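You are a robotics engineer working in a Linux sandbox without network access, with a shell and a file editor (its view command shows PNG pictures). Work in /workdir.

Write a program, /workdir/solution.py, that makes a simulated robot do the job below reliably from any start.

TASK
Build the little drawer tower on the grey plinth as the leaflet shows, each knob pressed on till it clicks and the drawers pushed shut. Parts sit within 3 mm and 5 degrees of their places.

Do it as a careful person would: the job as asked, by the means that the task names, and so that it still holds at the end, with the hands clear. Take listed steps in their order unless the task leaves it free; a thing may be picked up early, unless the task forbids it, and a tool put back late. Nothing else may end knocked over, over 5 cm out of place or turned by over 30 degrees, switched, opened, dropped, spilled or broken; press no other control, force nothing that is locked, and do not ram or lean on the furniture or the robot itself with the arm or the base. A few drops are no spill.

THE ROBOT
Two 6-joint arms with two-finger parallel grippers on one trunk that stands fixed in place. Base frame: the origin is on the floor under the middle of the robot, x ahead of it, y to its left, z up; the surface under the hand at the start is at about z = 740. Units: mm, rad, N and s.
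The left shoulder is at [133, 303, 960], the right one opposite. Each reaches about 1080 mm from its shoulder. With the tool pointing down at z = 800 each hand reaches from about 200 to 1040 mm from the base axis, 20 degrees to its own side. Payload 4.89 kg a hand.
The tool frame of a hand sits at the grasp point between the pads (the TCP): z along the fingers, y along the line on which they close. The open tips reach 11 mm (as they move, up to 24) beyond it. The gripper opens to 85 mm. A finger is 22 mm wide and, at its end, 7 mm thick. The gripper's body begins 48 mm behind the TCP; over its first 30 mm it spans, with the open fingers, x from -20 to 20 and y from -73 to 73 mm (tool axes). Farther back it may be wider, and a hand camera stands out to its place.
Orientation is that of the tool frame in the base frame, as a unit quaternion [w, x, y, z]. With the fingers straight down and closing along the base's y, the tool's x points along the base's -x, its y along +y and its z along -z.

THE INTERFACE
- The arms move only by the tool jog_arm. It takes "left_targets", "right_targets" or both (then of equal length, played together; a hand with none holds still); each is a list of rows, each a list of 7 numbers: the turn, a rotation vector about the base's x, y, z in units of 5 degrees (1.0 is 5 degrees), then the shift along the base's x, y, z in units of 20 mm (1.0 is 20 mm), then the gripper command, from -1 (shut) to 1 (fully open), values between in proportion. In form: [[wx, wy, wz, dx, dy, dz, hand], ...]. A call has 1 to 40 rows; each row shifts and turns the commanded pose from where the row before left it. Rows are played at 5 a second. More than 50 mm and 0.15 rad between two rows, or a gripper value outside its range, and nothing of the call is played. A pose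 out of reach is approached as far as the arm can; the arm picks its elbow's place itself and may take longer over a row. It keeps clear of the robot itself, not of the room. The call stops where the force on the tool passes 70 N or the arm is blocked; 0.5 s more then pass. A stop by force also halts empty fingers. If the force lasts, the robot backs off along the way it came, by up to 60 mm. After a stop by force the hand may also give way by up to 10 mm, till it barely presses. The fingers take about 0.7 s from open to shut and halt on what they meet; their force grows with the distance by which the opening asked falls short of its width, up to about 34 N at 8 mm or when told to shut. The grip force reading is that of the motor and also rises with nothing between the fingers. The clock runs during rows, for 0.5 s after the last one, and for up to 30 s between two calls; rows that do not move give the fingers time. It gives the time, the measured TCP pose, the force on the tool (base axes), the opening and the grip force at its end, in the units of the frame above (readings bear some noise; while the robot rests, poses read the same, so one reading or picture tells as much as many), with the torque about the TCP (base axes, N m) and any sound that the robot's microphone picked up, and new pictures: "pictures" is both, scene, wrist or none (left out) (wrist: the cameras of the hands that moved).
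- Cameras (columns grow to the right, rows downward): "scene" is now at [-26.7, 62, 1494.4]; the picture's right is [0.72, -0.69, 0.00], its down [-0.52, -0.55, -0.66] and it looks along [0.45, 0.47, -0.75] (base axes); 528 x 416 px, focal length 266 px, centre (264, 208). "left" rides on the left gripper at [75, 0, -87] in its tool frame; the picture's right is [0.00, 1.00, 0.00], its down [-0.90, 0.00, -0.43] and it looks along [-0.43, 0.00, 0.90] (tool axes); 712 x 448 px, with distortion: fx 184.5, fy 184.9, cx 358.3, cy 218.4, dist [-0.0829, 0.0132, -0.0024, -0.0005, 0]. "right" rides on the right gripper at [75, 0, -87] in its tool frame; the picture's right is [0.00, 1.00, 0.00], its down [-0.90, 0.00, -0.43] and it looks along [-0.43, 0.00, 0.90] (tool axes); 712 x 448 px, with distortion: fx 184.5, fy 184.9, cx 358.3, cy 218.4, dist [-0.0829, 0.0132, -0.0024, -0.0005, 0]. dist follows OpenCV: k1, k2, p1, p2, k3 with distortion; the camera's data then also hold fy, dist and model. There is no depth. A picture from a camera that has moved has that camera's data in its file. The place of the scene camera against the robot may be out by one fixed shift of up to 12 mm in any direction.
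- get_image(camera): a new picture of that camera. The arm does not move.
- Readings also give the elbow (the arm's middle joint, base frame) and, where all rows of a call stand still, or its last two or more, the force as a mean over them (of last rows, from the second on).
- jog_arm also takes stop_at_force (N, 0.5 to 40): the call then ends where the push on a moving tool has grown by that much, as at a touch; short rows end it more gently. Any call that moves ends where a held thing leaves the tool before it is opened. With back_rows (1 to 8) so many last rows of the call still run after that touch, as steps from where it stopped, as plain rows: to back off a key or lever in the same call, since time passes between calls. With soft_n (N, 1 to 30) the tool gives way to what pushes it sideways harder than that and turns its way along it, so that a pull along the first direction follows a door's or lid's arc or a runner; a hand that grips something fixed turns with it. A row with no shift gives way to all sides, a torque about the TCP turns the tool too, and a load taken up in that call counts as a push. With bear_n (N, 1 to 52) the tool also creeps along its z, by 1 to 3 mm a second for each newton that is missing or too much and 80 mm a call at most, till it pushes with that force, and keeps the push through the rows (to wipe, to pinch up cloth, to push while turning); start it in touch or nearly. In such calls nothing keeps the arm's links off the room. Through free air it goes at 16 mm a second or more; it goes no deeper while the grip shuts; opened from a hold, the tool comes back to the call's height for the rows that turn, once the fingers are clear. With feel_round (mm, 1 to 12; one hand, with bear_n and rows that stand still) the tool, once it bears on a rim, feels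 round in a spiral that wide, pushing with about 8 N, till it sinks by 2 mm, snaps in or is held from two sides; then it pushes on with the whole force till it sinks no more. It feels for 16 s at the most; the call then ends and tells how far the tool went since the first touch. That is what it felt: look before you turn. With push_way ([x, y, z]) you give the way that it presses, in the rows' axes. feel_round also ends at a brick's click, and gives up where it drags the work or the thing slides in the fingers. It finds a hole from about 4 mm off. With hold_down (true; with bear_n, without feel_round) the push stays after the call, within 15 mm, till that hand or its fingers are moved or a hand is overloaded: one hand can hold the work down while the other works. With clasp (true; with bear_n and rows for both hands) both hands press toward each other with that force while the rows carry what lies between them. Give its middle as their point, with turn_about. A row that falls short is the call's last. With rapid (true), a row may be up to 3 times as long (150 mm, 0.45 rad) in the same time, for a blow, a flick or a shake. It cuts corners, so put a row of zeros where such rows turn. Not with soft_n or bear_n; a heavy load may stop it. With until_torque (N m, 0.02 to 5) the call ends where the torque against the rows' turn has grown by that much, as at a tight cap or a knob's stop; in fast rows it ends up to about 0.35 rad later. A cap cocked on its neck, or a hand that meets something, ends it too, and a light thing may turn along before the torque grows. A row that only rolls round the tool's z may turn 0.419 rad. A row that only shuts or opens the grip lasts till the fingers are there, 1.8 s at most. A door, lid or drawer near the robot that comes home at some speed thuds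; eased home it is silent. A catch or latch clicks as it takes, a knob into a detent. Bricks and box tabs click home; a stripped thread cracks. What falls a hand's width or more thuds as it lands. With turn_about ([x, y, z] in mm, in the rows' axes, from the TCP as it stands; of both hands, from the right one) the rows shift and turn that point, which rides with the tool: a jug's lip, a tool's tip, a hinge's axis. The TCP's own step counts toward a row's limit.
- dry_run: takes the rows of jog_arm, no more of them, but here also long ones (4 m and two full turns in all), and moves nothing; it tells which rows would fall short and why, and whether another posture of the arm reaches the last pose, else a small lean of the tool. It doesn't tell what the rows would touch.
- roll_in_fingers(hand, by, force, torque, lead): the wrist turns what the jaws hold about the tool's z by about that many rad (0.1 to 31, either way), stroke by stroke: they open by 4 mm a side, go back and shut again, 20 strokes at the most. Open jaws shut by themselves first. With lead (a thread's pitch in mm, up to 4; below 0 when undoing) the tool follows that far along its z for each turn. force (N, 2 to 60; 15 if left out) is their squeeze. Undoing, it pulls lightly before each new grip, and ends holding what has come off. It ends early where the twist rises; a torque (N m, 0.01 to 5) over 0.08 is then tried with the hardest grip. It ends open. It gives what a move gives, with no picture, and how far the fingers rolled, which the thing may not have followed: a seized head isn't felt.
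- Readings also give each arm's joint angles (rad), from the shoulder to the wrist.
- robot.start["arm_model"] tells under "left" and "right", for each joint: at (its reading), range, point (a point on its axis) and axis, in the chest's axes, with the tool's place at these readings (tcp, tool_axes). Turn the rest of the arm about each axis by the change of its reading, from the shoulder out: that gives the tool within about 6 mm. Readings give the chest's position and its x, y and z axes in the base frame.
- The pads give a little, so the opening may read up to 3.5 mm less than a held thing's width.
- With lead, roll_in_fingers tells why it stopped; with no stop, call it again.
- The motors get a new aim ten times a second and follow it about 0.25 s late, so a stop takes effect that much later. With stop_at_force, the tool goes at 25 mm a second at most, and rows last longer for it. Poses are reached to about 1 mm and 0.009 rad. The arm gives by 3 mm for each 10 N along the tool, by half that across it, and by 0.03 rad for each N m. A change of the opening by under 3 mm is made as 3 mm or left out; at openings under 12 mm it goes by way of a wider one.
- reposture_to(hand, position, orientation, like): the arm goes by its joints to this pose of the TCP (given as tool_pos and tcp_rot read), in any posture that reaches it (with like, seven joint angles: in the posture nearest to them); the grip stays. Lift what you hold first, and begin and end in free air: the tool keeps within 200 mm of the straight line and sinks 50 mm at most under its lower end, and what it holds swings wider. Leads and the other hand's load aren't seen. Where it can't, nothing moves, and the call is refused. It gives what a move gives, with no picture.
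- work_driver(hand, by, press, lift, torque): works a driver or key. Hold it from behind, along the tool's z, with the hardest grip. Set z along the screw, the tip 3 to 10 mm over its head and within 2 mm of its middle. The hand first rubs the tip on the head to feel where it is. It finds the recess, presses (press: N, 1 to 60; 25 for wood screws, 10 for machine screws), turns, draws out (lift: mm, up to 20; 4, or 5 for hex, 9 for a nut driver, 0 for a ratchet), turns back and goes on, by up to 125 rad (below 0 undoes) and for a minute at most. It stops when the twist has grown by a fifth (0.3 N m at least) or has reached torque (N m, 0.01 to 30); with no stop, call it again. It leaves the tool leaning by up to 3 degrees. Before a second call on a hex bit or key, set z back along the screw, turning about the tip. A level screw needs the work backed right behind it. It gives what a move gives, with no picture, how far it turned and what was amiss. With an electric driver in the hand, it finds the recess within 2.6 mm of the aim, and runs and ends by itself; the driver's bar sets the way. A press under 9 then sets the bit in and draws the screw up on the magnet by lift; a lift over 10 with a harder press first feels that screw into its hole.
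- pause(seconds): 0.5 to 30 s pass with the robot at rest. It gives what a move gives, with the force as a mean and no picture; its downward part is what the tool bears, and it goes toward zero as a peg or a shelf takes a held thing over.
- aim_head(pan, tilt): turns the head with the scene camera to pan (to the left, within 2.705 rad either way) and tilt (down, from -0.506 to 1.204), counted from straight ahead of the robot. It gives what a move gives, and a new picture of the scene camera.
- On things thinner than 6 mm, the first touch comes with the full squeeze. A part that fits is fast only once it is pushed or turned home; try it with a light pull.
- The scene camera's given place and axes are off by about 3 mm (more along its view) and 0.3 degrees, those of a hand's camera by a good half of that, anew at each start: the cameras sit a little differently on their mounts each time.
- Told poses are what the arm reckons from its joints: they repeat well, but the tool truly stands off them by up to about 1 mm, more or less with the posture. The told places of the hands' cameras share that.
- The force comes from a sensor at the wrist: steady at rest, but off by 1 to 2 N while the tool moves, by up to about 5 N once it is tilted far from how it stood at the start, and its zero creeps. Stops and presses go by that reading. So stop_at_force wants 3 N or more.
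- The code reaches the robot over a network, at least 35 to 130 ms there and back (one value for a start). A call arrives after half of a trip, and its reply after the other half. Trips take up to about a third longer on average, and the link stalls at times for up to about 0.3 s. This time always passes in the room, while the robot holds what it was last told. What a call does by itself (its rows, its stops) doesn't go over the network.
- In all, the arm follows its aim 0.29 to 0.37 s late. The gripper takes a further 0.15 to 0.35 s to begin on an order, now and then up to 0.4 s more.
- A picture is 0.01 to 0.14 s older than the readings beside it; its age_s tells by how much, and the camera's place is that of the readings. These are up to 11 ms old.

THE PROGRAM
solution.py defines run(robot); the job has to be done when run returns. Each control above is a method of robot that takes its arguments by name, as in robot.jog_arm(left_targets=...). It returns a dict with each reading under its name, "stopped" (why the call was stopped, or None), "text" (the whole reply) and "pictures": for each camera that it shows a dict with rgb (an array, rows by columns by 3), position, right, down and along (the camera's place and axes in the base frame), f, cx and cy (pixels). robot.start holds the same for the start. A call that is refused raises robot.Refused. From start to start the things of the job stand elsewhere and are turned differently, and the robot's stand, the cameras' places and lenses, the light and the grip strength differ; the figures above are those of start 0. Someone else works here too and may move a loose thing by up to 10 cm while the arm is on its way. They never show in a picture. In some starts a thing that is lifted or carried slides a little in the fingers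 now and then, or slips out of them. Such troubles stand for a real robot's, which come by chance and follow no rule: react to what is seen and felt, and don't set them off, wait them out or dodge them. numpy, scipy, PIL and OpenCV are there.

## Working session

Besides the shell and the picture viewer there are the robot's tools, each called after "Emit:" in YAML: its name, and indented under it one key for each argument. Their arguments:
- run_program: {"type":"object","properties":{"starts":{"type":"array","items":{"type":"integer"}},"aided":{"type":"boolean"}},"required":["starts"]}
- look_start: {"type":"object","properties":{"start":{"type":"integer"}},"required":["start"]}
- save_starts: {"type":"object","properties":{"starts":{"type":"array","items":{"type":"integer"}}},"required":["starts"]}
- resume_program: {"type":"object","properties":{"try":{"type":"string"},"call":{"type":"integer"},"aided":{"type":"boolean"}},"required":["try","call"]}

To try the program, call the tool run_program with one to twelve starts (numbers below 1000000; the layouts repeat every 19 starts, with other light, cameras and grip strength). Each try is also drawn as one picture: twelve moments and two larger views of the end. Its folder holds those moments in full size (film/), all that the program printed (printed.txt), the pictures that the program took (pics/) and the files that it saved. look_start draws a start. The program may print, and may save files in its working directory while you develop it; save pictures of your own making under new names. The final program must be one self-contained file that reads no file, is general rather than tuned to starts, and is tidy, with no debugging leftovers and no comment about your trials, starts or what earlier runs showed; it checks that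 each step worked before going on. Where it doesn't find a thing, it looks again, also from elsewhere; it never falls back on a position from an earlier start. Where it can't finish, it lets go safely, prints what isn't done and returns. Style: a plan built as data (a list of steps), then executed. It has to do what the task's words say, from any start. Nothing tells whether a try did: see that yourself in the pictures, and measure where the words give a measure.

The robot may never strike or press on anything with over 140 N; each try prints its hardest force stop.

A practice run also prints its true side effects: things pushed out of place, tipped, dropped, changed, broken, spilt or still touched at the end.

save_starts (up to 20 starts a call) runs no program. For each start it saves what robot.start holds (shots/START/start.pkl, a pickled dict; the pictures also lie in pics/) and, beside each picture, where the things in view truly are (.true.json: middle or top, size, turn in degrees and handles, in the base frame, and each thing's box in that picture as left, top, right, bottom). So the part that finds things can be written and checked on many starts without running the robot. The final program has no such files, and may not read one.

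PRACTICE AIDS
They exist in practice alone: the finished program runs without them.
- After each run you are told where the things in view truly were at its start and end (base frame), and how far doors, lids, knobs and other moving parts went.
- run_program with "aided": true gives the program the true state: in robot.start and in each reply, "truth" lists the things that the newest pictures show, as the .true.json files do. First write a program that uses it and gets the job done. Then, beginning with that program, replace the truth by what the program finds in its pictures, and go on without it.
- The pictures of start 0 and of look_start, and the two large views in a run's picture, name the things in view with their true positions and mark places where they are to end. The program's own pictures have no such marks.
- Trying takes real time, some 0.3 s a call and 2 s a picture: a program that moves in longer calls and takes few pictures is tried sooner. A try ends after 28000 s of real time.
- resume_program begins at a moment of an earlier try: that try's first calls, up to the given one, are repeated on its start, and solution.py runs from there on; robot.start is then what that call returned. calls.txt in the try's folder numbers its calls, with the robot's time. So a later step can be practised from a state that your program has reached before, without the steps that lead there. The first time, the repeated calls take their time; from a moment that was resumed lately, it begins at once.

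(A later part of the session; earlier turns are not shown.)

```bash
cd /workdir; cat src/i_build.py
```

```text
# ---------------------------------------------------------------- getting about and looking

SURVEY = [('left', (450, 600), 10), ('left', (720, 330), 15), ('left', (620, 120), 15),
          ('right', (560, -250), 10), ('right', (680, 20), 15)]   # side, place of the hand, its tilt outward
OVERHEAD = 1100.0                                     # a height for the hand that is above all things
AHEAD = np.array([720.0, 320.0, DESK_HEIGHT])         # the middle of what the arms can reach


class Scout:
    """Moves the arms clear of all things, and keeps the world up to date with what their cameras show."""

    def __init__(self, robot):
        self.doubts = {}                              # what has to be looked at again, with its last known pose
        self.world = World()
        self.arms = {side: Arm(robot, side, self.world, self.doubts) for side in SIDES}
        self.unseen = []                              # room that is not known to be free
        self.busy = SIDES[0]                          # the side whose arm worked last
        self.tries = 0                                # how often the present step has gone wrong

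    def carrier(self):
        return next((arm for arm in self.arms.values() if arm.part), None)

    def obstacles(self, arm):
        return Obstacles(self.world.solids() + self.arms[OTHER[arm.side]].solids() + self.unseen)

    def travel(self, arm, goal, opening=None):
        load = carry(inverse(arm.grip), skin(shape_of(arm.part))) if arm.part else None
        if opening is not None and opening < arm.opening - 1:
            arm.shut_to(opening)
        end = joints_for(arm.side, goal)
        widest = max(arm.width, opening or 0)
        path = np.isfinite(end).all() and route(arm.side, arm.joints, end, widest, self.obstacles(arm), load)
        if not path:
            raise Setback(f'there is no free way for the {arm.side} hand')
        if opening is not None and opening > arm.opening + 1:
            arm.opening = opening
        arm.follow(path)

    def park(self, side):
        arm, goal = self.arms[side], posture(side, self.world.parked[side])[0]
        if apart(arm.target, goal)[0] > 5:
            self.travel(arm, goal)

    def use(self, side):
        self.park(OTHER[side])
        self.busy = side
        return self.arms[side]

    def whim(self, count):
        """Random costs that grow with the tries, so that what went wrong is not done in just the same way again."""
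        return CHANCE.random(count) * min(self.tries, 4) / 4

    @property
    def lenience(self):
        """How much less of a thing's edges need show after some tries, as in a poor light."""
        return 0.015 * min(self.tries, 7)

    def glance(self, point, distance, earlier):
        """A picture of the point from above, or from as near to that as can be, unlike the earlier ones."""
        tilts, azimuths, rolls = grid((0, 17, 34), range(0, 360, 45), range(0, 360, 45)).T
        rays = heading(azimuths) * heading(tilts)[:, 1:2] - Z * heading(tilts)[:, :1]
        eyes = point - distance * rays
        tools = aim(rays, heading(rolls), eyes) @ turn(Y, 8) @ shift(-LENS)
        sameness = sum(3 * np.exp(-np.sum((eyes - view.eye) ** 2, 1) / (0.55 * distance) ** 2) for view in earlier)
        offers = []
        for arm in [self.carrier()] if self.carrier() else self.arms.values():
            side, obstacles = arm.side, self.world.obstacles(arm.side, more=self.unseen)
            costs = strain(side, tools[:, None], arm.width, obstacles) + sameness + tilts / 60 + self.whim(len(tools))
            costs += np.linalg.norm(np.nan_to_num(joints_for(side, tools) - arm.joints) * LEVERS, axis=1) / 900
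            if arm.part:
                load = carry(tools @ inverse(arm.grip), skin(shape_of(arm.part)))
                costs[obstacles.gaps(load).min(1) < SAFE] = np.inf
            offers.append((costs.min(), arm, tools[costs.argmin()]))
        cost, arm, tool = min(offers, key=first)
        if cost == np.inf:
            inward = (AHEAD - point) * (1, 1, 0)
            return self.glance(point + 80 * unit(inward), distance, earlier) if np.linalg.norm(inward) > 80 else []
        self.travel(self.use(arm.side), tool)
        return [arm.look()]

    def find(self, names, views, centre, radius, distance, looks, hints=()):
        """Finds loose things around a centre, looking from other places while some are missing. Returns the views.

        Things for which there are hints have gone astray, and may lie in any way.
        """
        world, near, middle = self.world, [], np.append(centre[:2], DESK_HEIGHT + 30)
        for attempt in range(4):
            for aside in heading(CHANCE.uniform(0, 360) + 120 * np.arange(3 if attempt else looks)):
                near += self.glance(middle + aside * radius * attempt / 4, distance, near)
            mess = min(1 + attempt, 2) if hints else attempt // 3
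            found = recognise(names, views + near, centre, radius * (1 + attempt / 3), world.things(names), mess, hints,
                              0.025 * attempt)
            if len(found) == len(names):
                break
        world.loose.update(found)
        for name in found:
            self.doubts.pop(name, None)
        return views + near

    def survey(self):
        """Looks over the whole desk from high up, then closer at the parts."""
        world, views = self.world, []
        world.forget()
        self.unseen = [block((420, 2000), (-1500, 1800), (0, OVERHEAD - 70))]
        for arm in self.arms.values():
            arm.straight(shift((OVERHEAD - arm.target[2, 3]) * Z) @ arm.target)
            world.parked[arm.side] = joints_for(arm.side, aim(-Z, -X, (450, 480, OVERHEAD) * MIRROR[arm.side]))
        for side, place, tilt in SURVEY:
            place = np.append(place + 40 * self.whim(2), OVERHEAD)
            self.travel(self.use(side), aim(-Z, MOUNT * MIRROR[side] - place, place) @ turn(Y, -tilt))
            views.append(self.arms[side].look())

        def seek(names, centre, *search):
            views[:] = self.find(names, views, centre, *search)
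            missing = [name for name in names if name not in world.loose and name not in KNOBS]
            if missing:
                raise Setback('these were not found: ' + ', '.join(missing))

        seek(DRAWERS, AHEAD - 150 * Y, 480, 450, 0)
        seek(['drawer tray'], world.middle(DRAWERS), 160, 450, 0)
        seek(['frame tray'], AHEAD + 200 * Y, 480, 450, 0)
        seek(['plinth'], world.middle(TRAYS), 200, 450, 0)
        seek(['leaflet'], world.middle(['plinth']), 520, 450, 0)
        world.loose.update({name: on_desk(world.loose[name]) for name in TRAYS})
        world.fence()
        self.unseen = [block((230, 2000), (-1500, 1800), (0, DESK_HEIGHT + 135))]
        seek(DRAWERS, world.middle(['drawer tray']), 270, 290, 3)
        seek(KNOBS, world.middle(['drawer tray']), 190, 260, 0)
        seek(['plinth'], world.middle(['plinth']), 60, 240, 1)
        seek(FRAMES + ['top'], world.middle(['frame tray']), 220, 270, 3)
        self.unseen = []
        self.doubts.clear()
        self.doubts.update({name: world.loose['drawer tray'] for name in KNOBS if name not in world.loose})
        world.tower = on_desk(world.loose.pop('plinth'))
        world.built['plinth'] = np.eye(4)

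    def look_over(self, place):
        """Sees what has moved around a place, and looks for the parts there that are astray."""
        world, doubts, views = self.world, self.doubts, []

        def near(T):
            return np.linalg.norm(T[:2, 3] - place[:2, 3]) < 220

        for _ in range(3):
            views += self.glance(np.append(place[:2, 3], DESK_HEIGHT + 30), 300, views)
        if not views:
            raise Setback('there is no place to look from')
        if near(world.tower):
            world.tower = on_desk(find_tower(world.stack(), world.tower, views, world.things([*world.built, *doubts])))
        for name in PARTS:
            if name in world.loose and name not in doubts and near(world.loose[name]):
                score, T = inspect(kind_of(name), world.loose[name], views, world.things([name, *doubts]))
                log('   still there?', name, round(score, 2), show(inverse(world.loose[name]) @ T))  #DBG
                (world.loose if score > kind_of(name).doubtful else doubts)[name] = T
        for name in [name for name in doubts if name not in PARTS and near(doubts[name])]:
            del doubts[name]
        astray = [name for name in doubts if near(doubts[name])]
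        if astray:
            hints = [(name, T) for name in astray for T in (doubts[name], *world.perches(name, doubts[name], views))]
            self.find(astray, views, place[:3, 3], 170 + 10 * self.tries, 300, 0, hints)
        for name in astray: log('  refound', name, *((show(world.loose[name]), true_error(name, world.loose[name])) if name not in doubts else ['NO']))  #DBG

    def sharpen(self, name, view):
        """Measures a loose part in a near view."""
        world, shape = self.world, shape_of(name)
        others = neighbours(shape, world.loose[name], world.things([name]))
        found = fit(shape, world.loose[name], [view], (3, 3, 1.5), (1.5, 1.5, 2.5), others)
        level = world.settled(name, found.pose)
        if level is not found.pose:
            found = fit(shape, level, [view], (1, 1, 0.4), (0.2, 0.2, 1), others)
        log('   sharpen', name, f'{found.support:.2f}', round(found.seen), 'change', show(inverse(world.loose[name]) @ found.pose), true_error(name, found.pose))  #DBG
        if found.support < (0.38 if shape is DRAWER else 0.46) - self.lenience:
            raise Setback(f'the {name} is not where it was')
        world.loose[name] = found.pose
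        if shape is DRAWER and lacks_stud(found.pose, view):
            world.loose[name] = found.pose @ shift(DRAWER_LENGTH * Y) @ turn(Z, 180)
            del self.doubts[name]
            raise Setback(f'the {name} lies the other way round')

    def sight_tower(self, view, without=(), mm=2.5):
        """Fits the tower by all its parts but those named; further off only if it does not show where it was."""
        world, shape = self.world, self.world.stack(without)
        others = neighbours(shape, world.tower, world.things(set(world.built) - set(without)))
        guess = on_desk(world.tower)
        found, wide = (fit(shape, guess, [view], (off, off, 0.8), (0.15, 0.15, min(0.6 * off, 4)), others)
                       for off in (mm, 9))
        log('   tower', f'{found.support:.2f} {wide.support:.2f}', round(found.seen), 'change', show(inverse(world.tower) @ found.pose), show(inverse(world.tower) @ wide.pose) if wide.support > found.support + 0.04 else '', true_error('plinth', found.pose))  #DBG
        return wide if found.support < min(0.55, wide.support - 0.04 - 2 / (found.seen + 1)) else found

    def measure_tower(self, view, without=(), mm=2.5):
        found = self.sight_tower(view, without, mm)
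        if found.seen < 5:
            return
        if found.support < 0.35 - self.lenience / 2 or apart(found.pose, self.world.tower)[0] > 12:
            self.doubts['tower'] = self.world.tower
            raise Setback('the tower is not where it was')
        self.world.tower = found.pose

    def measure_part(self, name, view, mm, degrees):
        """Measures a part of the tower. Returns the fit, with the pose in the tower's axes."""
        world = self.world
        found = fit(shape_of(name), world.tower @ world.built[name], [view], mm, degrees, world.things([name]),
                    world.tower[:3, :3])
        log('   check', name, f'{found.support:.2f}', round(found.seen), show(inverse(world.tower @ world.built[name]) @ found.pose))  #DBG
        return found._replace(pose=inverse(world.tower) @ found.pose)

    def in_place(self, name, view):
        """Whether a view shows a part in the tower where it should be."""
        world, sort = self.world, kind_of(name)
        self.measure_tower(view, [name] * (len(world.built) > 2))
        sought, allowed = PLAY[sort.shape]
        found = self.measure_part(name, view, *sought)
        colour = coverage(sort.shape, world.tower @ found.pose, [view], sort.likeness, world.things([name]))
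        log('   colour', round(colour, 2))  #DBG
        return (found.support * min(colour / 0.6, 1) > 0.4
                and np.all(np.less(apart(found.pose, world.built[name]), allowed)))

    def vantage(self, arm, home, step):
        """A picture from that pose around the home pose from which the place of the step shows best."""
        world, obstacles = self.world, self.obstacles(arm)
        if step.action == 'stack':
            points = carry(world.tower @ seat(FRAME, step.level), grid((-56, -25, 25, 56), (-52, 0, 52), (4,)))
        else:
            points = carry(world.tower @ seat(DRAWER, step.level), grid((-52, -26, 0, 26, 52), (-5,), (-2, 20, 42)))
        choices = grid(range(-110, 111, 55), range(-110, 111, 55), (0, 45, 90), (0, 20, -20))
        offsets, yaws = choices[:, :3] @ world.tower[:3, :3].T, choices[:, 3]
        goals = shift(home[:3, 3] + offsets) @ turn(Z, yaws) @ pose(home[:3, :3])
        costs = strain(arm.side, goals[:, None], arm.width, obstacles) / 10 + self.whim(len(goals)) / 2
        costs += np.linalg.norm(offsets, axis=1) / 700 + np.abs(yaws) / 250
        if arm.part:
            costs[obstacles.gaps(carry(goals @ inverse(arm.grip), skin(shape_of(arm.part)))).min(1) < 10] = np.inf
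        things = world.things()
        for k in np.flatnonzero(np.isfinite(costs)):
            view = arm.view(goals[k])
            nearness = np.minimum(150 / np.linalg.norm(points - view.eye, axis=1), 1.1)
            costs[k] -= np.mean(view.in_sight(points, things) * nearness)
        if costs.min() == np.inf:
            raise Setback('there is no place to look from')
        log('   vantage', round(costs.min(), 2), choices[costs.argmin()], '#', call_no())  #DBG
        self.travel(arm, goals[costs.argmin()])
        return arm.look()


# ---------------------------------------------------------------- doing the job

TRIES = 20
NUDGES = 0.55 * np.array([(0, 0), (0, 2), (0, -2), (-2, 1), (2, -1),     # changes of aim, one after each miss
                          (0, 4), (0, -4), (-4, -1), (4, 1)])


class Builder(Scout):
    """Carries the steps out."""

    def __init__(self, robot):
        super().__init__(robot)
        self.plan = []
        self.actions = {'stack': self.stack, 'slide in': self.slide_in, 'push shut': self.push_shut,
                        'press on': self.press_on}
        self.found = self.site = np.eye(4)            # where the plinth lay, and the pose chosen for the tower
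        self.holder = None                            # the arm that holds the tower down
        self.misses = 0                               # how often the present part has failed to go in
        self.trouble = None                           # the last setback

    def persist(self, action, *arguments):
< truncated lines 267-271 >
...ion(*arguments)
                return True
            except (Setback, ValueError) as setback:      # the latter where a fit or a plan comes to nothing
                log('SETBACK', call_no(), setback)  #DBG
                self.trouble = setback
        return False

    def carry_out(self, step):
        """Does a step if those that it builds on are done, or says why it is not done; then empties the hands."""
        log('STEP', *step, '#', call_no())  #DBG
        if step.needs not in self.world.built or self.carrier():
            print(f'Not done: {step.action} the {step.part}, as an earlier step failed.')
        elif not self.persist(self.attempt, step):
            print(f'Not done: {step.action} the {step.part}, as {self.trouble}.')
        self.persist(self.let_go)

    def attempt(self, step):
        world, name = self.world, step.part
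        self.stop_holding()
        if name in self.doubts and name in world.built:
            world.loose[name] = world.tower @ world.built.pop(name)
        for doubt in (name, 'tower', 'hand'):
            if doubt in self.doubts:
                self.look_over(self.doubts[doubt])
        if name in self.doubts:
            raise Setback(f'the {name} is not to be seen')
        if len(world.built) == 1 and (apart(self.found, world.tower)[0] > 10 or not world.free_lane(self.site, 0.0)):
            self.found, self.site = world.tower, choose_site(world, self.plan)
            log('site', show(inverse(world.tower) @ self.site), DBG)  #DBG
        if name in world.loose:
            world.adopt(step)
        if name not in world.built or step.action in ('push shut', 'press on'):
            self.actions[step.action](step)

    # ---- taking and leaving parts

    def take(self, name, way):
        arm, world = self.use(way.side), self.world
        log('  take', name, way.side, round(way.cost, 2), 'grip', show(way.grip), '#', call_no())  #DBG
        self.travel(arm, way.origin @ way.grip @ BACK[0], way.grips.opening)
        before = self.doubts[name] = world.loose[name]
        self.sharpen(name, arm.look())
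        goal = world.loose[name] @ inverse(before) @ way.origin @ way.grip
        arm.straight(goal @ BACK[0], goal @ BACK[1])
        if arm.feel(goal, 4.0, 5.0) < 3:
            arm.grasp(name, way, goal)
        if not arm.part:
            arm.straight(arm.target @ BACK[0])
            raise Setback(f'the fingers did not get hold of the {name}')
        del world.loose[name], self.doubts[name]
        arm.straight(LIFT @ arm.target)
        arm.look()
        return arm

    def set_down(self, arm, goal):
        name = arm.part
        self.travel(arm, shift(40 * Z) @ goal @ arm.grip)
        arm.look()
        arm.straight(shift(30 * Z) @ goal @ arm.grip)
        arm.feel(shift(-5 * Z) @ goal @ arm.grip, 3.5, 3.0)
        self.world.loose[name] = self.world.settled(name, arm.held)
        arm.release()

    def let_go(self):
        """Takes the hand off the tower, and sets down what is held: in a free place, or else where it was taken."""
        self.stop_holding()
        arm = self.carrier()
        if arm:
            way = self.tries % 2 == 0 and self.world.stopover(arm.part, self.world.tower[:3, 3], choice=arm.hold())
            self.set_down(self.use(arm.side), way.goal if way else arm.taken.origin)

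    def withdraw(self):
        for side in (self.busy, OTHER[self.busy]):
            self.park(side)

    def fetch(self, step):
        """Has a hand hold the step's part so that it can be built in. Returns the arm and the place in the tower."""
        world, name = self.world, step.part
        for _ in range(4):
            arm, (goals, stroke) = self.carrier(), world.homing(step, self.site)
            choice = arm and self.use(arm.side).hold()
            ways = world.ways(name, goals, stroke, choice)
            ways = world.with_hold(ways) if step.action == 'press on' else ways
            if ways and (not arm or arm.sure):
                way = ways[(self.tries - self.misses) // 3 % len(ways)]
                return arm or self.take(name, way), inverse(world.tower) @ way.goal
            onward = [(side, world.placings(name, side, GRIPS[shape_of(name)], goals, stroke)[0]) for side in SIDES]
            way = world.stopover(name, world.tower[:3, 3], onward, choice)
            log('  stopover', way and (way.side, round(way.cost, 1), show(way.goal)))  #DBG
            if way is None:
                break
            self.set_down(arm or self.take(name, way), way.goal)
        self.doubts.update({name: world.loose[name]} if name in world.loose else {}, tower=world.tower)
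        raise Setback(f'there is no way to bring the {name} to the tower')

    # ---- working at the tower

    @contextlib.contextmanager
    def closing_in(self, arm):
        """Begins with a look at the part in the hand. After a setback the hand backs off to where it began."""
        start, view = arm.target, arm.look()
        if not arm.sure:
            raise Setback(f'the {arm.part} does not lie right in the fingers')
        try:
            yield view
        except Setback:
            arm.straight(start if arm.part else arm.target @ BACK[0], step=10.0)
            raise

    def miss(self, arm, patience=4):
        """The setback of a part that has failed to go in. Now and then it has the tower looked over, or a new grip."""
        self.misses += 1
        arm.sure &= self.misses % patience > 0
        if self.misses % 3 == 0:
            self.doubts['tower'] = self.world.tower
        return Setback(f'the {arm.part} did not go into its place')

    def finish(self, arm, step, offset=np.eye(4)):
        """Lets go of a part in the tower and makes sure that it stays there."""
        world, name = self.world, step.part
        world.build(name, step.level)
        world.built[name] = offset @ world.built[name]
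        self.doubts[name] = world.tower @ world.built[name]
        arm.release()
        view = arm.look()
        self.stop_holding()
        if not (self.in_place(name, view) or self.in_place(name, self.vantage(arm, arm.target, step))):
            raise Setback(f'the {name} is not in its place')
        del self.doubts[name]

    def hold_down(self, holder, cost, tool):
        if cost == np.inf:
            raise Setback('there is no way to hold the tower down')
        spot = self.world.tower @ seat(TOP, 3)
        self.travel(holder, spot @ shift(30 * Z) @ tool, 0.0)
        self.holder = holder
        if holder.feel(spot @ shift(-5 * Z) @ tool, 5.0) > 12:
            raise Setback('the hand stopped short of the top')
        holder.rest(5, bear_n=35, hold_down=True, push_way=[0, 0, -1])
        log('   hold', show(inverse(spot @ tool) @ holder.pose), holder.force)  #DBG

    def stop_holding(self):
        holder, self.holder = self.holder, None
        if holder:
            above = shift(45 * Z) @ holder.target
            holder.play(between(holder.target, above, 8.0)[1:])       # some of this only takes the push off
            holder.straight(above)

    # ---- the steps

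    def stack(self, step):
        """Sets a frame or the top on the pegs below it. With the first frame, the plinth is slid to the site."""
        world = self.world
        arm, place = self.fetch(step)
        self.measure_tower(self.vantage(arm, shift(35 * Z) @ world.tower @ place @ arm.grip, step))
        goal = world.tower @ place @ shift([*NUDGES[self.misses % len(NUDGES)], 0])
        self.travel(arm, shift(26 * Z) @ goal @ arm.grip)
        with self.closing_in(arm):
            for height in (15, 10):
                arm.straight(shift(height * Z) @ goal @ arm.grip)
            log('   hover', show(inverse(goal) @ arm.held))  #DBG
            arm.feel(shift(-4 * Z) @ goal @ arm.grip, 5.0, 2.0)
            log('   seated', show(inverse(goal) @ arm.held), arm.force)  #DBG
            if abs(arm.held[2, 3] - goal[2, 3]) > 2.8:
                raise self.miss(arm)
            if step.level == 0:
                world.tower = world.tower @ place @ inverse(seat(FRAME, 0))
                site = aim(Z, self.site[:3, 0], (*self.site[:2, 3], world.tower[2, 3]))
                if sum(apart(world.tower, site)) > 6:
                    self.doubts['tower'] = site
                    arm.go(between(world.tower, site, 6, 2)[1:] @ inverse(world.tower) @ arm.target)
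                    world.tower = self.doubts.pop('tower')
        self.finish(arm, step)

    def slide_in(self, step):
        """Slides a drawer into its bay as far as the fingers allow. The tower gives way easily, so it is watched."""
        world = self.world
        arm, place = self.fetch(step)
        self.measure_tower(self.vantage(arm, world.tower @ place @ STROKES[DRAWER][0] @ arm.grip, step))
        across, up = NUDGES[self.misses % len(NUDGES)]
        start = world.tower @ place @ shift((across, 0, up)) @ STROKES[DRAWER][0]
        self.travel(arm, start @ arm.grip)
        with self.closing_in(arm):
            for way in (5, 10):
                arm.straight(start @ shift(way * Y) @ arm.grip)
            log('   ready', show(inverse(start) @ arm.held))  #DBG
            if (arm.feel(shift(16 * start[:3, 1]) @ arm.target, 3.0, 2.0) > 5
                    or (inverse(world.tower) @ self.sight_tower(arm.look()).pose)[1, 3] > 5):
                raise self.miss(arm)
            to_go = (inverse(arm.held) @ world.tower @ place)[1, 3] - PROUD
            left = arm.feel(shift(to_go * start[:3, 1]) @ arm.target, 5.0)
            log('   in', round(left, 1), show(inverse(world.tower @ place) @ arm.held), arm.force)  #DBG
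            if left > 12:
                raise self.miss(arm)
            self.measure_tower(arm.look())
        self.finish(arm, step, shift(-(PROUD + left) * Y))

    def push_shut(self, step):
        """Pushes a drawer with the fingertips on both sides of its stud, unless it is known to be shut, and looks."""
        world, name = self.world, step.part
        offers = [(*world.push(side, step), side) for side in SIDES]
        cost, tool, side = min(offers, key=lambda offer: offer[0] + (offer[2] != self.busy))
        if cost == np.inf:
            raise Setback(f'there is no way to push the {name}')
        arm, face = self.use(side), world.tower @ seat(KNOB, step.level)
        if world.built[name][1, 3] < SHUT:
            self.travel(arm, face @ shift(world.standing_out(name) * Z) @ tool, STRADDLE)
            left = arm.feel(face @ shift(-1.0 * Z) @ tool, 5.0)
            log('   pushed', round(left, 1), arm.force)  #DBG
            world.built[name][1, 3] = SHUT - max(left - 2, 0)
            arm.straight(face @ shift((45 + left) * Z) @ tool)
        view = self.vantage(arm, face @ shift(45 * Z) @ tool, step)
        self.measure_tower(view, [name])
        found = self.measure_part(name, view, (0.7, 4, 0.05), 0.3)
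        if found.support < 0.42 - self.lenience or SHUT - found.pose[1, 3] > 2.8 + 0.8 * min(self.tries, 2):
            world.built[name][1, 3] = min(found.pose[1, 3], SHUT - 1)
            raise Setback(f'the {name} is not shut')
        world.build(name, step.level)

    def press_on(self, step):
        """Presses a knob onto a drawer's stud till it clicks, while the other hand holds the tower down."""
        if step.part not in self.world.built:
            self.press_in_grip(step)
        if not self.world.clicked:
            self.press_head(step)

    def press_in_grip(self, step):
        """Brings a knob to its stud and presses. It may fail to click where the fingertips meet the drawer first."""
        world, drawer = self.world, step.needs
        arm, place = self.fetch(step)
        self.measure_tower(self.vantage(arm, world.tower @ place @ shift(40 * Z) @ arm.grip, step))
        self.travel(arm, world.tower @ place @ shift(40 * Z) @ arm.grip)
        self.hold_down(self.arms[OTHER[arm.side]], *world.hold(arm.side, world.tower @ place @ arm.grip))
        arm.straight(world.tower @ place @ shift(28 * Z) @ arm.grip)
        with self.closing_in(arm) as view:
            self.measure_tower(view, (), 1.0)
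            found = self.measure_part(drawer, view, (0.7, 0.5, 0.5), 0.3)
            goal = world.tower @ found.pose @ inverse(world.built[drawer]) @ place
            for distance in (16, 11):
                arm.straight(goal @ shift(distance * Z) @ arm.grip)
            log('   ready', show(inverse(goal) @ arm.held))  #DBG
            world.clicked = False
            arm.feel(goal @ shift(-9 * Z) @ arm.grip, 18.0, 1.5)
            log('   pressed', show(inverse(goal) @ arm.held), arm.force, world.clicked)  #DBG
            if not world.clicked:
                arm.rest(5, bear_n=22, feel_round=4, push_way=(-goal[:3, 2]).tolist())
                log('   felt round', show(inverse(goal) @ arm.held), arm.force, world.clicked)  #DBG
            if not world.clicked:
                pressed = arm.target
                arm.straight(shift(20 * goal[:3, 2]) @ pressed, step=5.0)
                if SHUT - self.measure_part(drawer, arm.look(), (0.7, 12, 0.5), 0.3).pose[1, 3] < 8:
                    raise self.miss(arm, 2)
                arm.feel(shift(-14 * goal[:3, 2]) @ pressed, 18.0, 1.5)     # the drawer came along: the knob is half on
        self.finish(arm, step)

    def press_head(self, step):
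        """Presses a knob that is half on with the shut fingertips on its head."""
        world, name = self.world, step.part
        cost, tool, side = min(((*world.poke(side, step), side) for side in SIDES), key=first)
        if cost == np.inf:
            raise Setback(f'there is no way to press the {name} home')
        arm = self.use(side)
        self.measure_tower(self.vantage(arm, world.tower @ world.built[name] @ shift(30 * Z) @ tool, step))
        goal = world.tower @ world.built[name]
        self.travel(arm, goal @ shift(30 * Z) @ tool, 0.0)
        self.hold_down(self.arms[OTHER[side]], *world.hold(side, goal @ tool))
        arm.straight(goal @ shift(12 * Z) @ tool)
        arm.feel(goal @ shift(-12 * Z) @ tool, 20.0 + 2 * min(self.tries, 4), 1.5)
        log('   poked', show(inverse(goal @ tool) @ arm.pose), arm.force, world.clicked)  #DBG
        arm.straight(goal @ shift(30 * Z) @ tool)
        self.stop_holding()
        if not world.clicked:
            if not self.in_place(name, self.vantage(arm, arm.target, step)):
                self.doubts[name] = goal
            raise Setback(f'the {name} has not clicked')


def run(robot):
    builder = Builder(robot)
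    if not builder.persist(builder.survey):
        print(f'Not done: nothing is built, as {builder.trouble}.')
        return
    for name, T in builder.world.loose.items(): log('  ', name, true_error(name, T))  #DBG
    builder.plan = make_plan(builder.world)
    for step in builder.plan:
        builder.carry_out(step)
    if not builder.persist(builder.withdraw):
        print(f'The hands are clear but not drawn back, as {builder.trouble}.')
```

```bash
cd /workdir; cat src/a_geo.py src/b_shapes.py src/c_robot.py; sed -n 262,275p src/i_build.py
```

```text
"""Builds the little drawer tower on the grey plinth as the leaflet shows.

The parts are found by matching their edges in the hand cameras' pictures. make_plan lays the job out as a list of
steps, and Builder carries them out: it picks arms, grips and paths, checks each step and, if need be, does it again.
Lengths are in mm; poses are 4 x 4 matrices in the robot's base frame unless a name says otherwise.
"""
import contextlib
import functools
import itertools
import math
import re
from collections import namedtuple

import cv2
import numpy as np
from scipy.sparse.csgraph import dijkstra
from scipy.spatial import Delaunay
from scipy.spatial.transform import Rotation

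# ---------------------------------------------------------------- poses

X, Y, Z = np.eye(3)
CHANCE = np.random.default_rng(0)


def unit(v):
    return v / np.maximum(np.linalg.norm(v, axis=-1, keepdims=True), 1e-9)


def first(pair):
    return pair[0]


def grid(*axes):
    return np.array(list(itertools.product(*axes)), float)


def pose(rotation=np.eye(3), position=(0, 0, 0)):
    shape = np.broadcast_shapes(np.shape(rotation)[:-2], np.shape(position)[:-1])
    T = np.zeros(shape + (4, 4))
    T[..., :3, :3], T[..., :3, 3], T[..., 3, 3] = rotation, position, 1
    return T


def shift(position):
    return pose(position=position)


def turn(axis, degrees):
    return pose(Rotation.from_rotvec(np.multiply.outer(np.radians(degrees), axis)).as_matrix())


def aim(z, x, position=(0, 0, 0)):
    """The pose whose z axis is z and whose x axis is as near to x as can be."""
    z = unit(np.asarray(z, float))
    x = unit(x - z * np.sum(x * z, -1, keepdims=True))
    return pose(np.stack(np.broadcast_arrays(x, np.cross(z, x), z), -1), position)


def inverse(T):
    R = np.swapaxes(T[..., :3, :3], -1, -2)
    return pose(R, -np.einsum('...ij,...j->...i', R, T[..., :3, 3]))


def carry(T, points):
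    return points @ np.swapaxes(T[..., :3, :3], -1, -2) + T[..., None, :3, 3]


def twist(A, B):
    """The turn (a rotation vector) and the shift that take A to B."""
    R = B[..., :3, :3] @ np.swapaxes(A[..., :3, :3], -1, -2)
    return Rotation.from_matrix(R).as_rotvec(), B[..., :3, 3] - A[..., :3, 3]


def apart(A, B):
    """How far two poses differ, in mm and in degrees."""
    w, d = twist(A, B)
    return np.linalg.norm(d, axis=-1), np.degrees(np.linalg.norm(w, axis=-1))


def between(A, B, step=10.0, degrees=3.0):
    """Poses on the straight way from A to B."""
    (w, d), (length, angle) = twist(A, B), apart(A, B)
    s = np.linspace(0, 1, 2 + int(max(length / step, angle / degrees)))[:, None]
    return pose(Rotation.from_rotvec(s * w).as_matrix() @ A[:3, :3], A[:3, 3] + s * d)


def heading(degrees):
    a = np.radians(degrees)
    return np.stack([np.cos(a), np.sin(a), 0 * a], -1)


def angle_between(a, b):
    return np.abs((a - b + 180) % 360 - 180)


def bearing(v):
    return math.degrees(math.atan2(v[1], v[0]))


# ---------------------------------------------------------------- shapes

Solid = namedtuple('Solid', 'pose half radius')       # a prism along its z with rounded corners
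ALONG = {'x': np.array([Y, Z, X]).T, 'y': np.array([Z, X, Y]).T, 'z': np.eye(3)}


def block(x, y, z, radius=0.0, along='z'):
    low, high = np.sort([x, y, z]).T
    return Solid(pose(ALONG[along], (low + high) / 2), ALONG[along].T @ (high - low) / 2, radius)


def rod(x, y, z, radius):
    return block((x - radius, x + radius), (y - radius, y + radius), z, radius)


def moved(solids, T):
    return [s._replace(pose=T @ s.pose) for s in solids]


def centre_of(shape, T):
    return carry(T, shape.middle[None])[..., 0, :]


def outline(solid, piece):
    """A solid's edges in short pieces: points, the normals of the two faces that meet there, and the rounding."""
    (a, b, c), r = solid.half, solid.radius
    spots = (np.arange(5) + 0.5) / 5
    pieces = []

    def line(start, end, n1, n2, rounding):
        length = np.linalg.norm(end - start)
        count = round(length / piece + 0.2)
        for s in (np.arange(count)[:, None] + spots) / max(count, 1):
            pieces.append(np.broadcast_arrays(start + s[:, None] * (end - start), n1, n2, rounding))

    for quarter in range(4):
        u, v = heading(90 * quarter), heading(90 * quarter + 90)
        corner = (u + v) * (a - r, b - r, 0)
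        line(corner - c * Z, corner + c * Z, u, v, r)
        for end in (-Z, Z):
            rim = corner + r * u + c * end
            line(rim, rim - 2 * v * (corner @ v), u, end, 0.0)
            count = round(r / 5.5 + 0.1)
            for s in (np.arange(count)[:, None] + spots) / max(count, 1):
                out = heading(90 * (quarter + s))
                pieces.append(np.broadcast_arrays(corner + r * out + c * end, out, end, 0.0))
    points, n1, n2, rounding = np.moveaxis(np.reshape(pieces, (-1, 4, 5, 3)), 1, 0)
    R = solid.pose[:3, :3]
    return carry(solid.pose, points), n1 @ R.T, n2 @ R.T, rounding[..., :1]


def inside(solid, points):
    beyond = np.abs((points - solid.pose[:3, 3]) @ solid.pose[:3, :3]) - solid.half
    return (beyond[..., 2] < 0) & (np.linalg.norm(np.maximum(beyond[..., :2] + solid.radius, 0), axis=-1)
                                   <= solid.radius)


class Shape:
    """A union of solids, the first of them less a hollow, with the edges that a camera can see on it."""

    def __init__(self, solids, hollow=None, piece=14.0):
        self.solids, self.hollow = solids, hollow
        prisms = solids + [hollow] * bool(hollow)
        slabs = np.array([X, Y, Z, unit(X + Y), unit(X - Y)])
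        self.normals = np.array([slabs @ s.pose[:3, :3].T for s in prisms])
        self.middles = np.einsum('mkj,mj->mk', self.normals, [s.pose[:3, 3] for s in prisms])
        self.reach = np.array([np.abs(slabs) @ s.half - [0, 0, 0, 0.42 * s.radius, 0.42 * s.radius] for s in prisms])
        corners = np.array(list(itertools.product((-1, 1), repeat=3)))
        points = np.vstack([carry(s.pose, corners * s.half) for s in solids])
        self.middle, self.half = (points.max(0) + points.min(0)) / 2, np.ptp(points, axis=0) / 2
        self.corners = self.middle + corners * self.half
        outlines = [outline(s, piece) for s in solids]
        if hollow:
            outlines.append(outline(hollow, piece))
        points, n1, n2, rounding = map(np.concatenate, zip(*outlines))
        signs = np.array([(1, 1), (1, -1), (-1, 1), (-1, -1)])
        filled = np.array([self.holds(points + 0.3 * (a * n1 + b * n2)).mean(1) > 0.5 for a, b in signs]).T
        rounded, count = rounding[:, 0, 0] > 0, filled.sum(1)
        self.groove = (count == 3) & ~rounded
        outward = np.where(self.groove[:, None], signs[filled.argmin(1)], -signs[filled.argmax(1)])
        outward[rounded] = 1
        under, over = (self.holds(points + (rounding + d) * unit(n1 + n2)).mean(1) > 0.5 for d in (-0.4, 0.4))
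        keep = np.where(rounded, under & ~over, count % 2 == 1)
        self.edges = [e[keep] for e in (points, n1 * outward[:, None, :1], n2 * outward[:, None, 1:], rounding)]
        self.groove = self.groove[keep]

    def holds(self, points):
        within = [inside(s, points) for s in self.solids]
        if self.hollow:
            within[0] &= ~inside(self.hollow, points)
        return np.any(within, 0)

    def hides(self, eye, points, margin=-0.15):
        """Whether the shape lies between the eye and the points (all in the shape's axes)."""
        normals, reach = self.normals.reshape(-1, 3).T, self.reach + margin
        if self.hollow:
            reach[-1] = self.reach[-1] + abs(margin)
        rate = ((points - eye) @ normals).astype(np.float32)
        rate[rate == 0] = 1e-6
        middle = (self.middles.ravel() - eye @ normals).astype(np.float32) / rate
        half = reach.ravel().astype(np.float32) / np.abs(rate)
        split = points.shape[:-1] + reach.shape
        enter = np.maximum((middle - half).reshape(split).max(-1), 0)
        leave = np.minimum((middle + half).reshape(split).min(-1), 1)
        hit = enter < leave
        if self.hollow:
            hit[..., 0] &= (enter[..., -1] > enter[..., 0]) | (leave[..., -1] < leave[..., 0])
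        return hit[..., :len(self.solids)].any(-1)

    def seen_from(self, eye):
        """The edges as they show from the eye: points, directions, outward normals, and which of them show."""
        points, n1, n2, rounding = self.edges
        view = unit(eye - points)
        f1, f2 = np.sum(n1 * view, -1, keepdims=True), np.sum(n2 * view, -1, keepdims=True)
        skyline = f1 * f2 < 0
        out = unit(np.where(skyline & (rounding > 0), np.abs(f2) * n1 + np.abs(f1) * n2, n1 + n2))
        points = points + rounding * out
        shows = (skyline & ~self.groove[:, None, None] | (f1 > 0) & (f2 > 0) & (rounding <= 2.5))[..., 0]
        shows[shows] = ~self.hides(eye, (points + (0.3 + 0.09 * rounding) * out)[shows])
        return points, np.cross(n1, n2), out, shows


class Stack:
    """Shapes with their poses, seen as one."""

    def __init__(self, parts):
        self.parts = parts
        self.corners = np.vstack([carry(T, shape.corners) for shape, T in parts])
        self.middle, self.half = (self.corners.max(0) + self.corners.min(0)) / 2, np.ptp(self.corners, axis=0) / 2
        self.groove = np.concatenate([shape.groove for shape, _ in parts])

    def hides(self, eye, points, margin=-0.15):
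        return np.any([shape.hides(carry(inverse(T), eye[None])[0], carry(inverse(T), points), margin)
                       for shape, T in self.parts], 0)

    def seen_from(self, eye):
        pieces = []
        for shape, T in self.parts:
            points, along, out, shows = shape.seen_from(carry(inverse(T), eye[None])[0])
            points, along, out = carry(T, points), along @ T[:3, :3].T, out @ T[:3, :3].T
            for other, where in self.parts:
                if where is not T and shows.any():
                    ends = carry(inverse(where), np.vstack([eye, (points + 0.5 * out)[shows]]))
                    shows[shows] = ~other.hides(ends[0], ends[1:])
            pieces.append((points, along, out, shows))
        return tuple(map(np.concatenate, zip(*pieces)))


# Sizes of the things. A thing's x runs to its right, y to its back, z up.
DESK_HEIGHT, TRAY_FLOOR = 740.0, 4.0
POSTS = list(itertools.product((-56.0, 56.0), (-52.0, 52.0)))
PLINTH_HEIGHT, STOREY, FLOOR, PEG = 10.0, 46.0, 2.2, 7.0
DRAWER_LENGTH, DRAWER_HEIGHT, STUD = 112.0, 40.8, 7.0

PLINTH = Shape([block((-63, 63), (-60, 60), (0, PLINTH_HEIGHT), 3.0)] + [rod(x, y, (10, 15), 2.6) for x, y in POSTS])
FRAME = Shape([block((-51.7, 51.7), (-58.3, 59), (0, 45.7))]
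              + [rod(x, y, z, radius) for x, y in POSTS for z, radius in (((0, 45.7), 7.0), ((45.7, 53), 2.7))],
              block((-48.8, 48.8), (-58.3, 56), (FLOOR, 45.7)))
TOP = Shape([block((-63.9, 63.9), (-61, 61), (10.5, 26.5), 8.0)] + [rod(x, y, (0, 10.5), 7.0) for x, y in POSTS]
            + [block((-47, 47), (56 * s, 58.5 * s), (0, 10.5)) for s in (-1, 1)],
            block((-61.1, 61.1), (-58.2, 58.2), (13, 26.5), 5.2))
DRAWER = Shape([block((-47.8, 47.8), (0, DRAWER_LENGTH), (0, DRAWER_HEIGHT), 2.5),
                block((-2.8, 2.8), (-STUD, 0), (17.6, 23.2), 2.8, 'y')],
               block((-46, 46), (1.8, DRAWER_LENGTH - 1.8), (2, DRAWER_HEIGHT)))
KNOB = Shape([rod(0, 0, (0, 9), 7.0), rod(0, 0, (9, 16), 10.25)], piece=8.0)
LEAFLET = Shape(moved([block((-210, 210), (0, 296), (-1, 0))], shift((0, -96, 0.5)) @ turn(X, 60)), piece=35.0)


def tray(width, depth):
    x, y = np.array([-0.5, 0.5]) * width, np.array([-0.5, 0.5]) * depth
    return Shape([block(x, y, (0, 11), 12.0)], block(x * (1 - 6 / width), y * (1 - 6 / depth), (4, 11), 9.0), 25.0)


# ---------------------------------------------------------------- the robot's build

UPPER_ARM, FOREARM, OFFSET, WRIST, HAND = 425.0, 392.0, 134.0, 100.0, 242.0
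MOUNT = np.array([60.0, 420.0, 960.0])                # of the left arm; the right one is its mirror image
MIRROR = {'left': np.array([1.0, 1.0, 1.0]), 'right': np.array([1.0, -1.0, 1.0])}
LENS = np.array([75.0, 0.0, -87.0])                   # the hand camera in the tool's axes
FULL_OPENING = 85.0


def joints_for(side, T):
    """Joint angles for tool poses (NaN where out of reach), with the elbow up."""
    z, x = T[..., :3, 2] * MIRROR[side], T[..., :3, 0] * MIRROR[side]
    d = T[..., :3, 3] * MIRROR[side] - HAND * z - MOUNT
    with np.errstate(invalid='ignore'):
        pan = np.arctan2(d[..., 1], d[..., 0]) + np.arcsin(OFFSET / np.hypot(d[..., 0], d[..., 1]))
        ahead = heading(np.degrees(pan))
        pitch = np.arctan2(-np.sum(z * ahead, -1), -z[..., 2])
        out, up = np.sum(d * ahead, -1) - WRIST * np.cos(pitch), d[..., 2] + WRIST * np.sin(pitch)
        elbow = np.arccos((out ** 2 + up ** 2 - UPPER_ARM ** 2 - FOREARM ** 2) / (2 * UPPER_ARM * FOREARM))
        lift = np.arctan2(out, up) - np.arctan2(FOREARM * np.sin(elbow), UPPER_ARM + FOREARM * np.cos(elbow))
        swing = np.arccos(np.clip(-np.sum(z * np.cross(Z, ahead), -1), -1, 1))
    link = ahead * np.cos(pitch)[..., None] - Z * np.sin(pitch)[..., None]
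    roll = np.arctan2(np.sum(np.cross(z, link) * x, -1), -np.sum(link * x, -1))
    return np.stack([-pan, lift, elbow, lift + elbow - pitch, swing, roll], -1)


def posture(side, q):
    """The tool's pose and the arm's corners (shoulder, elbow twice, wrist three times) for joint angles."""
    pan, lift, elbow, bend, swing, roll = np.moveaxis(q, -1, 0)[..., None]
    ahead = heading(np.degrees(-pan[..., 0]))
    across, pitch = np.cross(Z, ahead), lift + elbow - bend

    def lean(angle):
        return ahead * np.sin(angle) + Z * np.cos(angle)

    link = lean(pitch + math.pi / 2)
    corners = np.cumsum([MOUNT - 138 * across, UPPER_ARM * lean(lift), 131 * across, FOREARM * lean(lift + elbow),
                         -127 * across, WRIST * link], 0)
    z = -across * np.cos(swing) - lean(pitch) * np.sin(swing)
    x = -link * np.cos(roll) + np.cross(z, link) * np.sin(roll)
    m = MIRROR[side]
    return aim(z * m, x * m, (corners[-1] + HAND * z) * m), np.moveaxis(corners, 0, -2) * m


def fingertip(opening):
    """How far the tips reach beyond the TCP; the fingers swing on links."""
    return math.sqrt(57.5 ** 2 - (opening / 2 - 5.6) ** 2) - 33.0


@functools.lru_cache(64)
def pads(opening):
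    """The two fingertips as a camera sees them: a dark pad on a lighter holder each."""
    tip = fingertip(opening) + 0.35
    return Shape([block((-10.8, 10.8), (s * (opening / 2 + inner), s * (opening / 2 + outer)), (tip - 37.2, tip))
                  for s in (-1, 1) for inner, outer in ((0.15, 1.45), (1.85, 6.85))], piece=7.0)


@functools.lru_cache(64)
def hand_balls(opening):
    """The hand as balls (x, y, z, radius) in the tool's axes: the fingers, and the rest with the camera."""
    tip, half = fingertip(opening), opening / 2
    fingers = [(x, s * (half + 3.7), tip - back, 5.5) for s in (-1, 1) for x in (-7, 7) for back in (4, 14, 24)]
    rest = [(0, 0, -108, 41), (0, 0, -148, 41), (0, 0, -190, 42), (48, 0, -115, 16), (78, 0, -100, 22)]
    for s in (-1, 1):
        rest += [(-41, s * 6, z, 18) for z in (-94, -110)]
        rest += [(x, s * (half + 8), tip - 43, 11) for x in (-10, 10)]
        rest += [(0, s * (half + 10), tip - 30, 12), (0, s * (half + 22), tip - 49, 15),
                 (0, s * (half / 2 + 10), -52, 22), (0, s * (half / 2 + 38), -57, 17),
                 (0, s * 54, -76, 20), (0, s * 20, -76, 26)]
    return np.array(fingers, float), np.array(rest, float)
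        self.holder = None                            # the arm that holds the tower down
        self.misses = 0                               # how often the present part has failed to go in
        self.trouble = None                           # the last setback

    def persist(self, action, *arguments):
        """Does something, and again after each setback. Returns whether it came to an end."""
        self.misses = 0
        for self.tries in range(TRIES):
            try:
                action(*arguments)
                return True
            except (Setback, ValueError) as setback:      # the latter where a fit or a plan comes to nothing
                log('SETBACK', call_no(), setback)  #DBG
                self.trouble = setback
```

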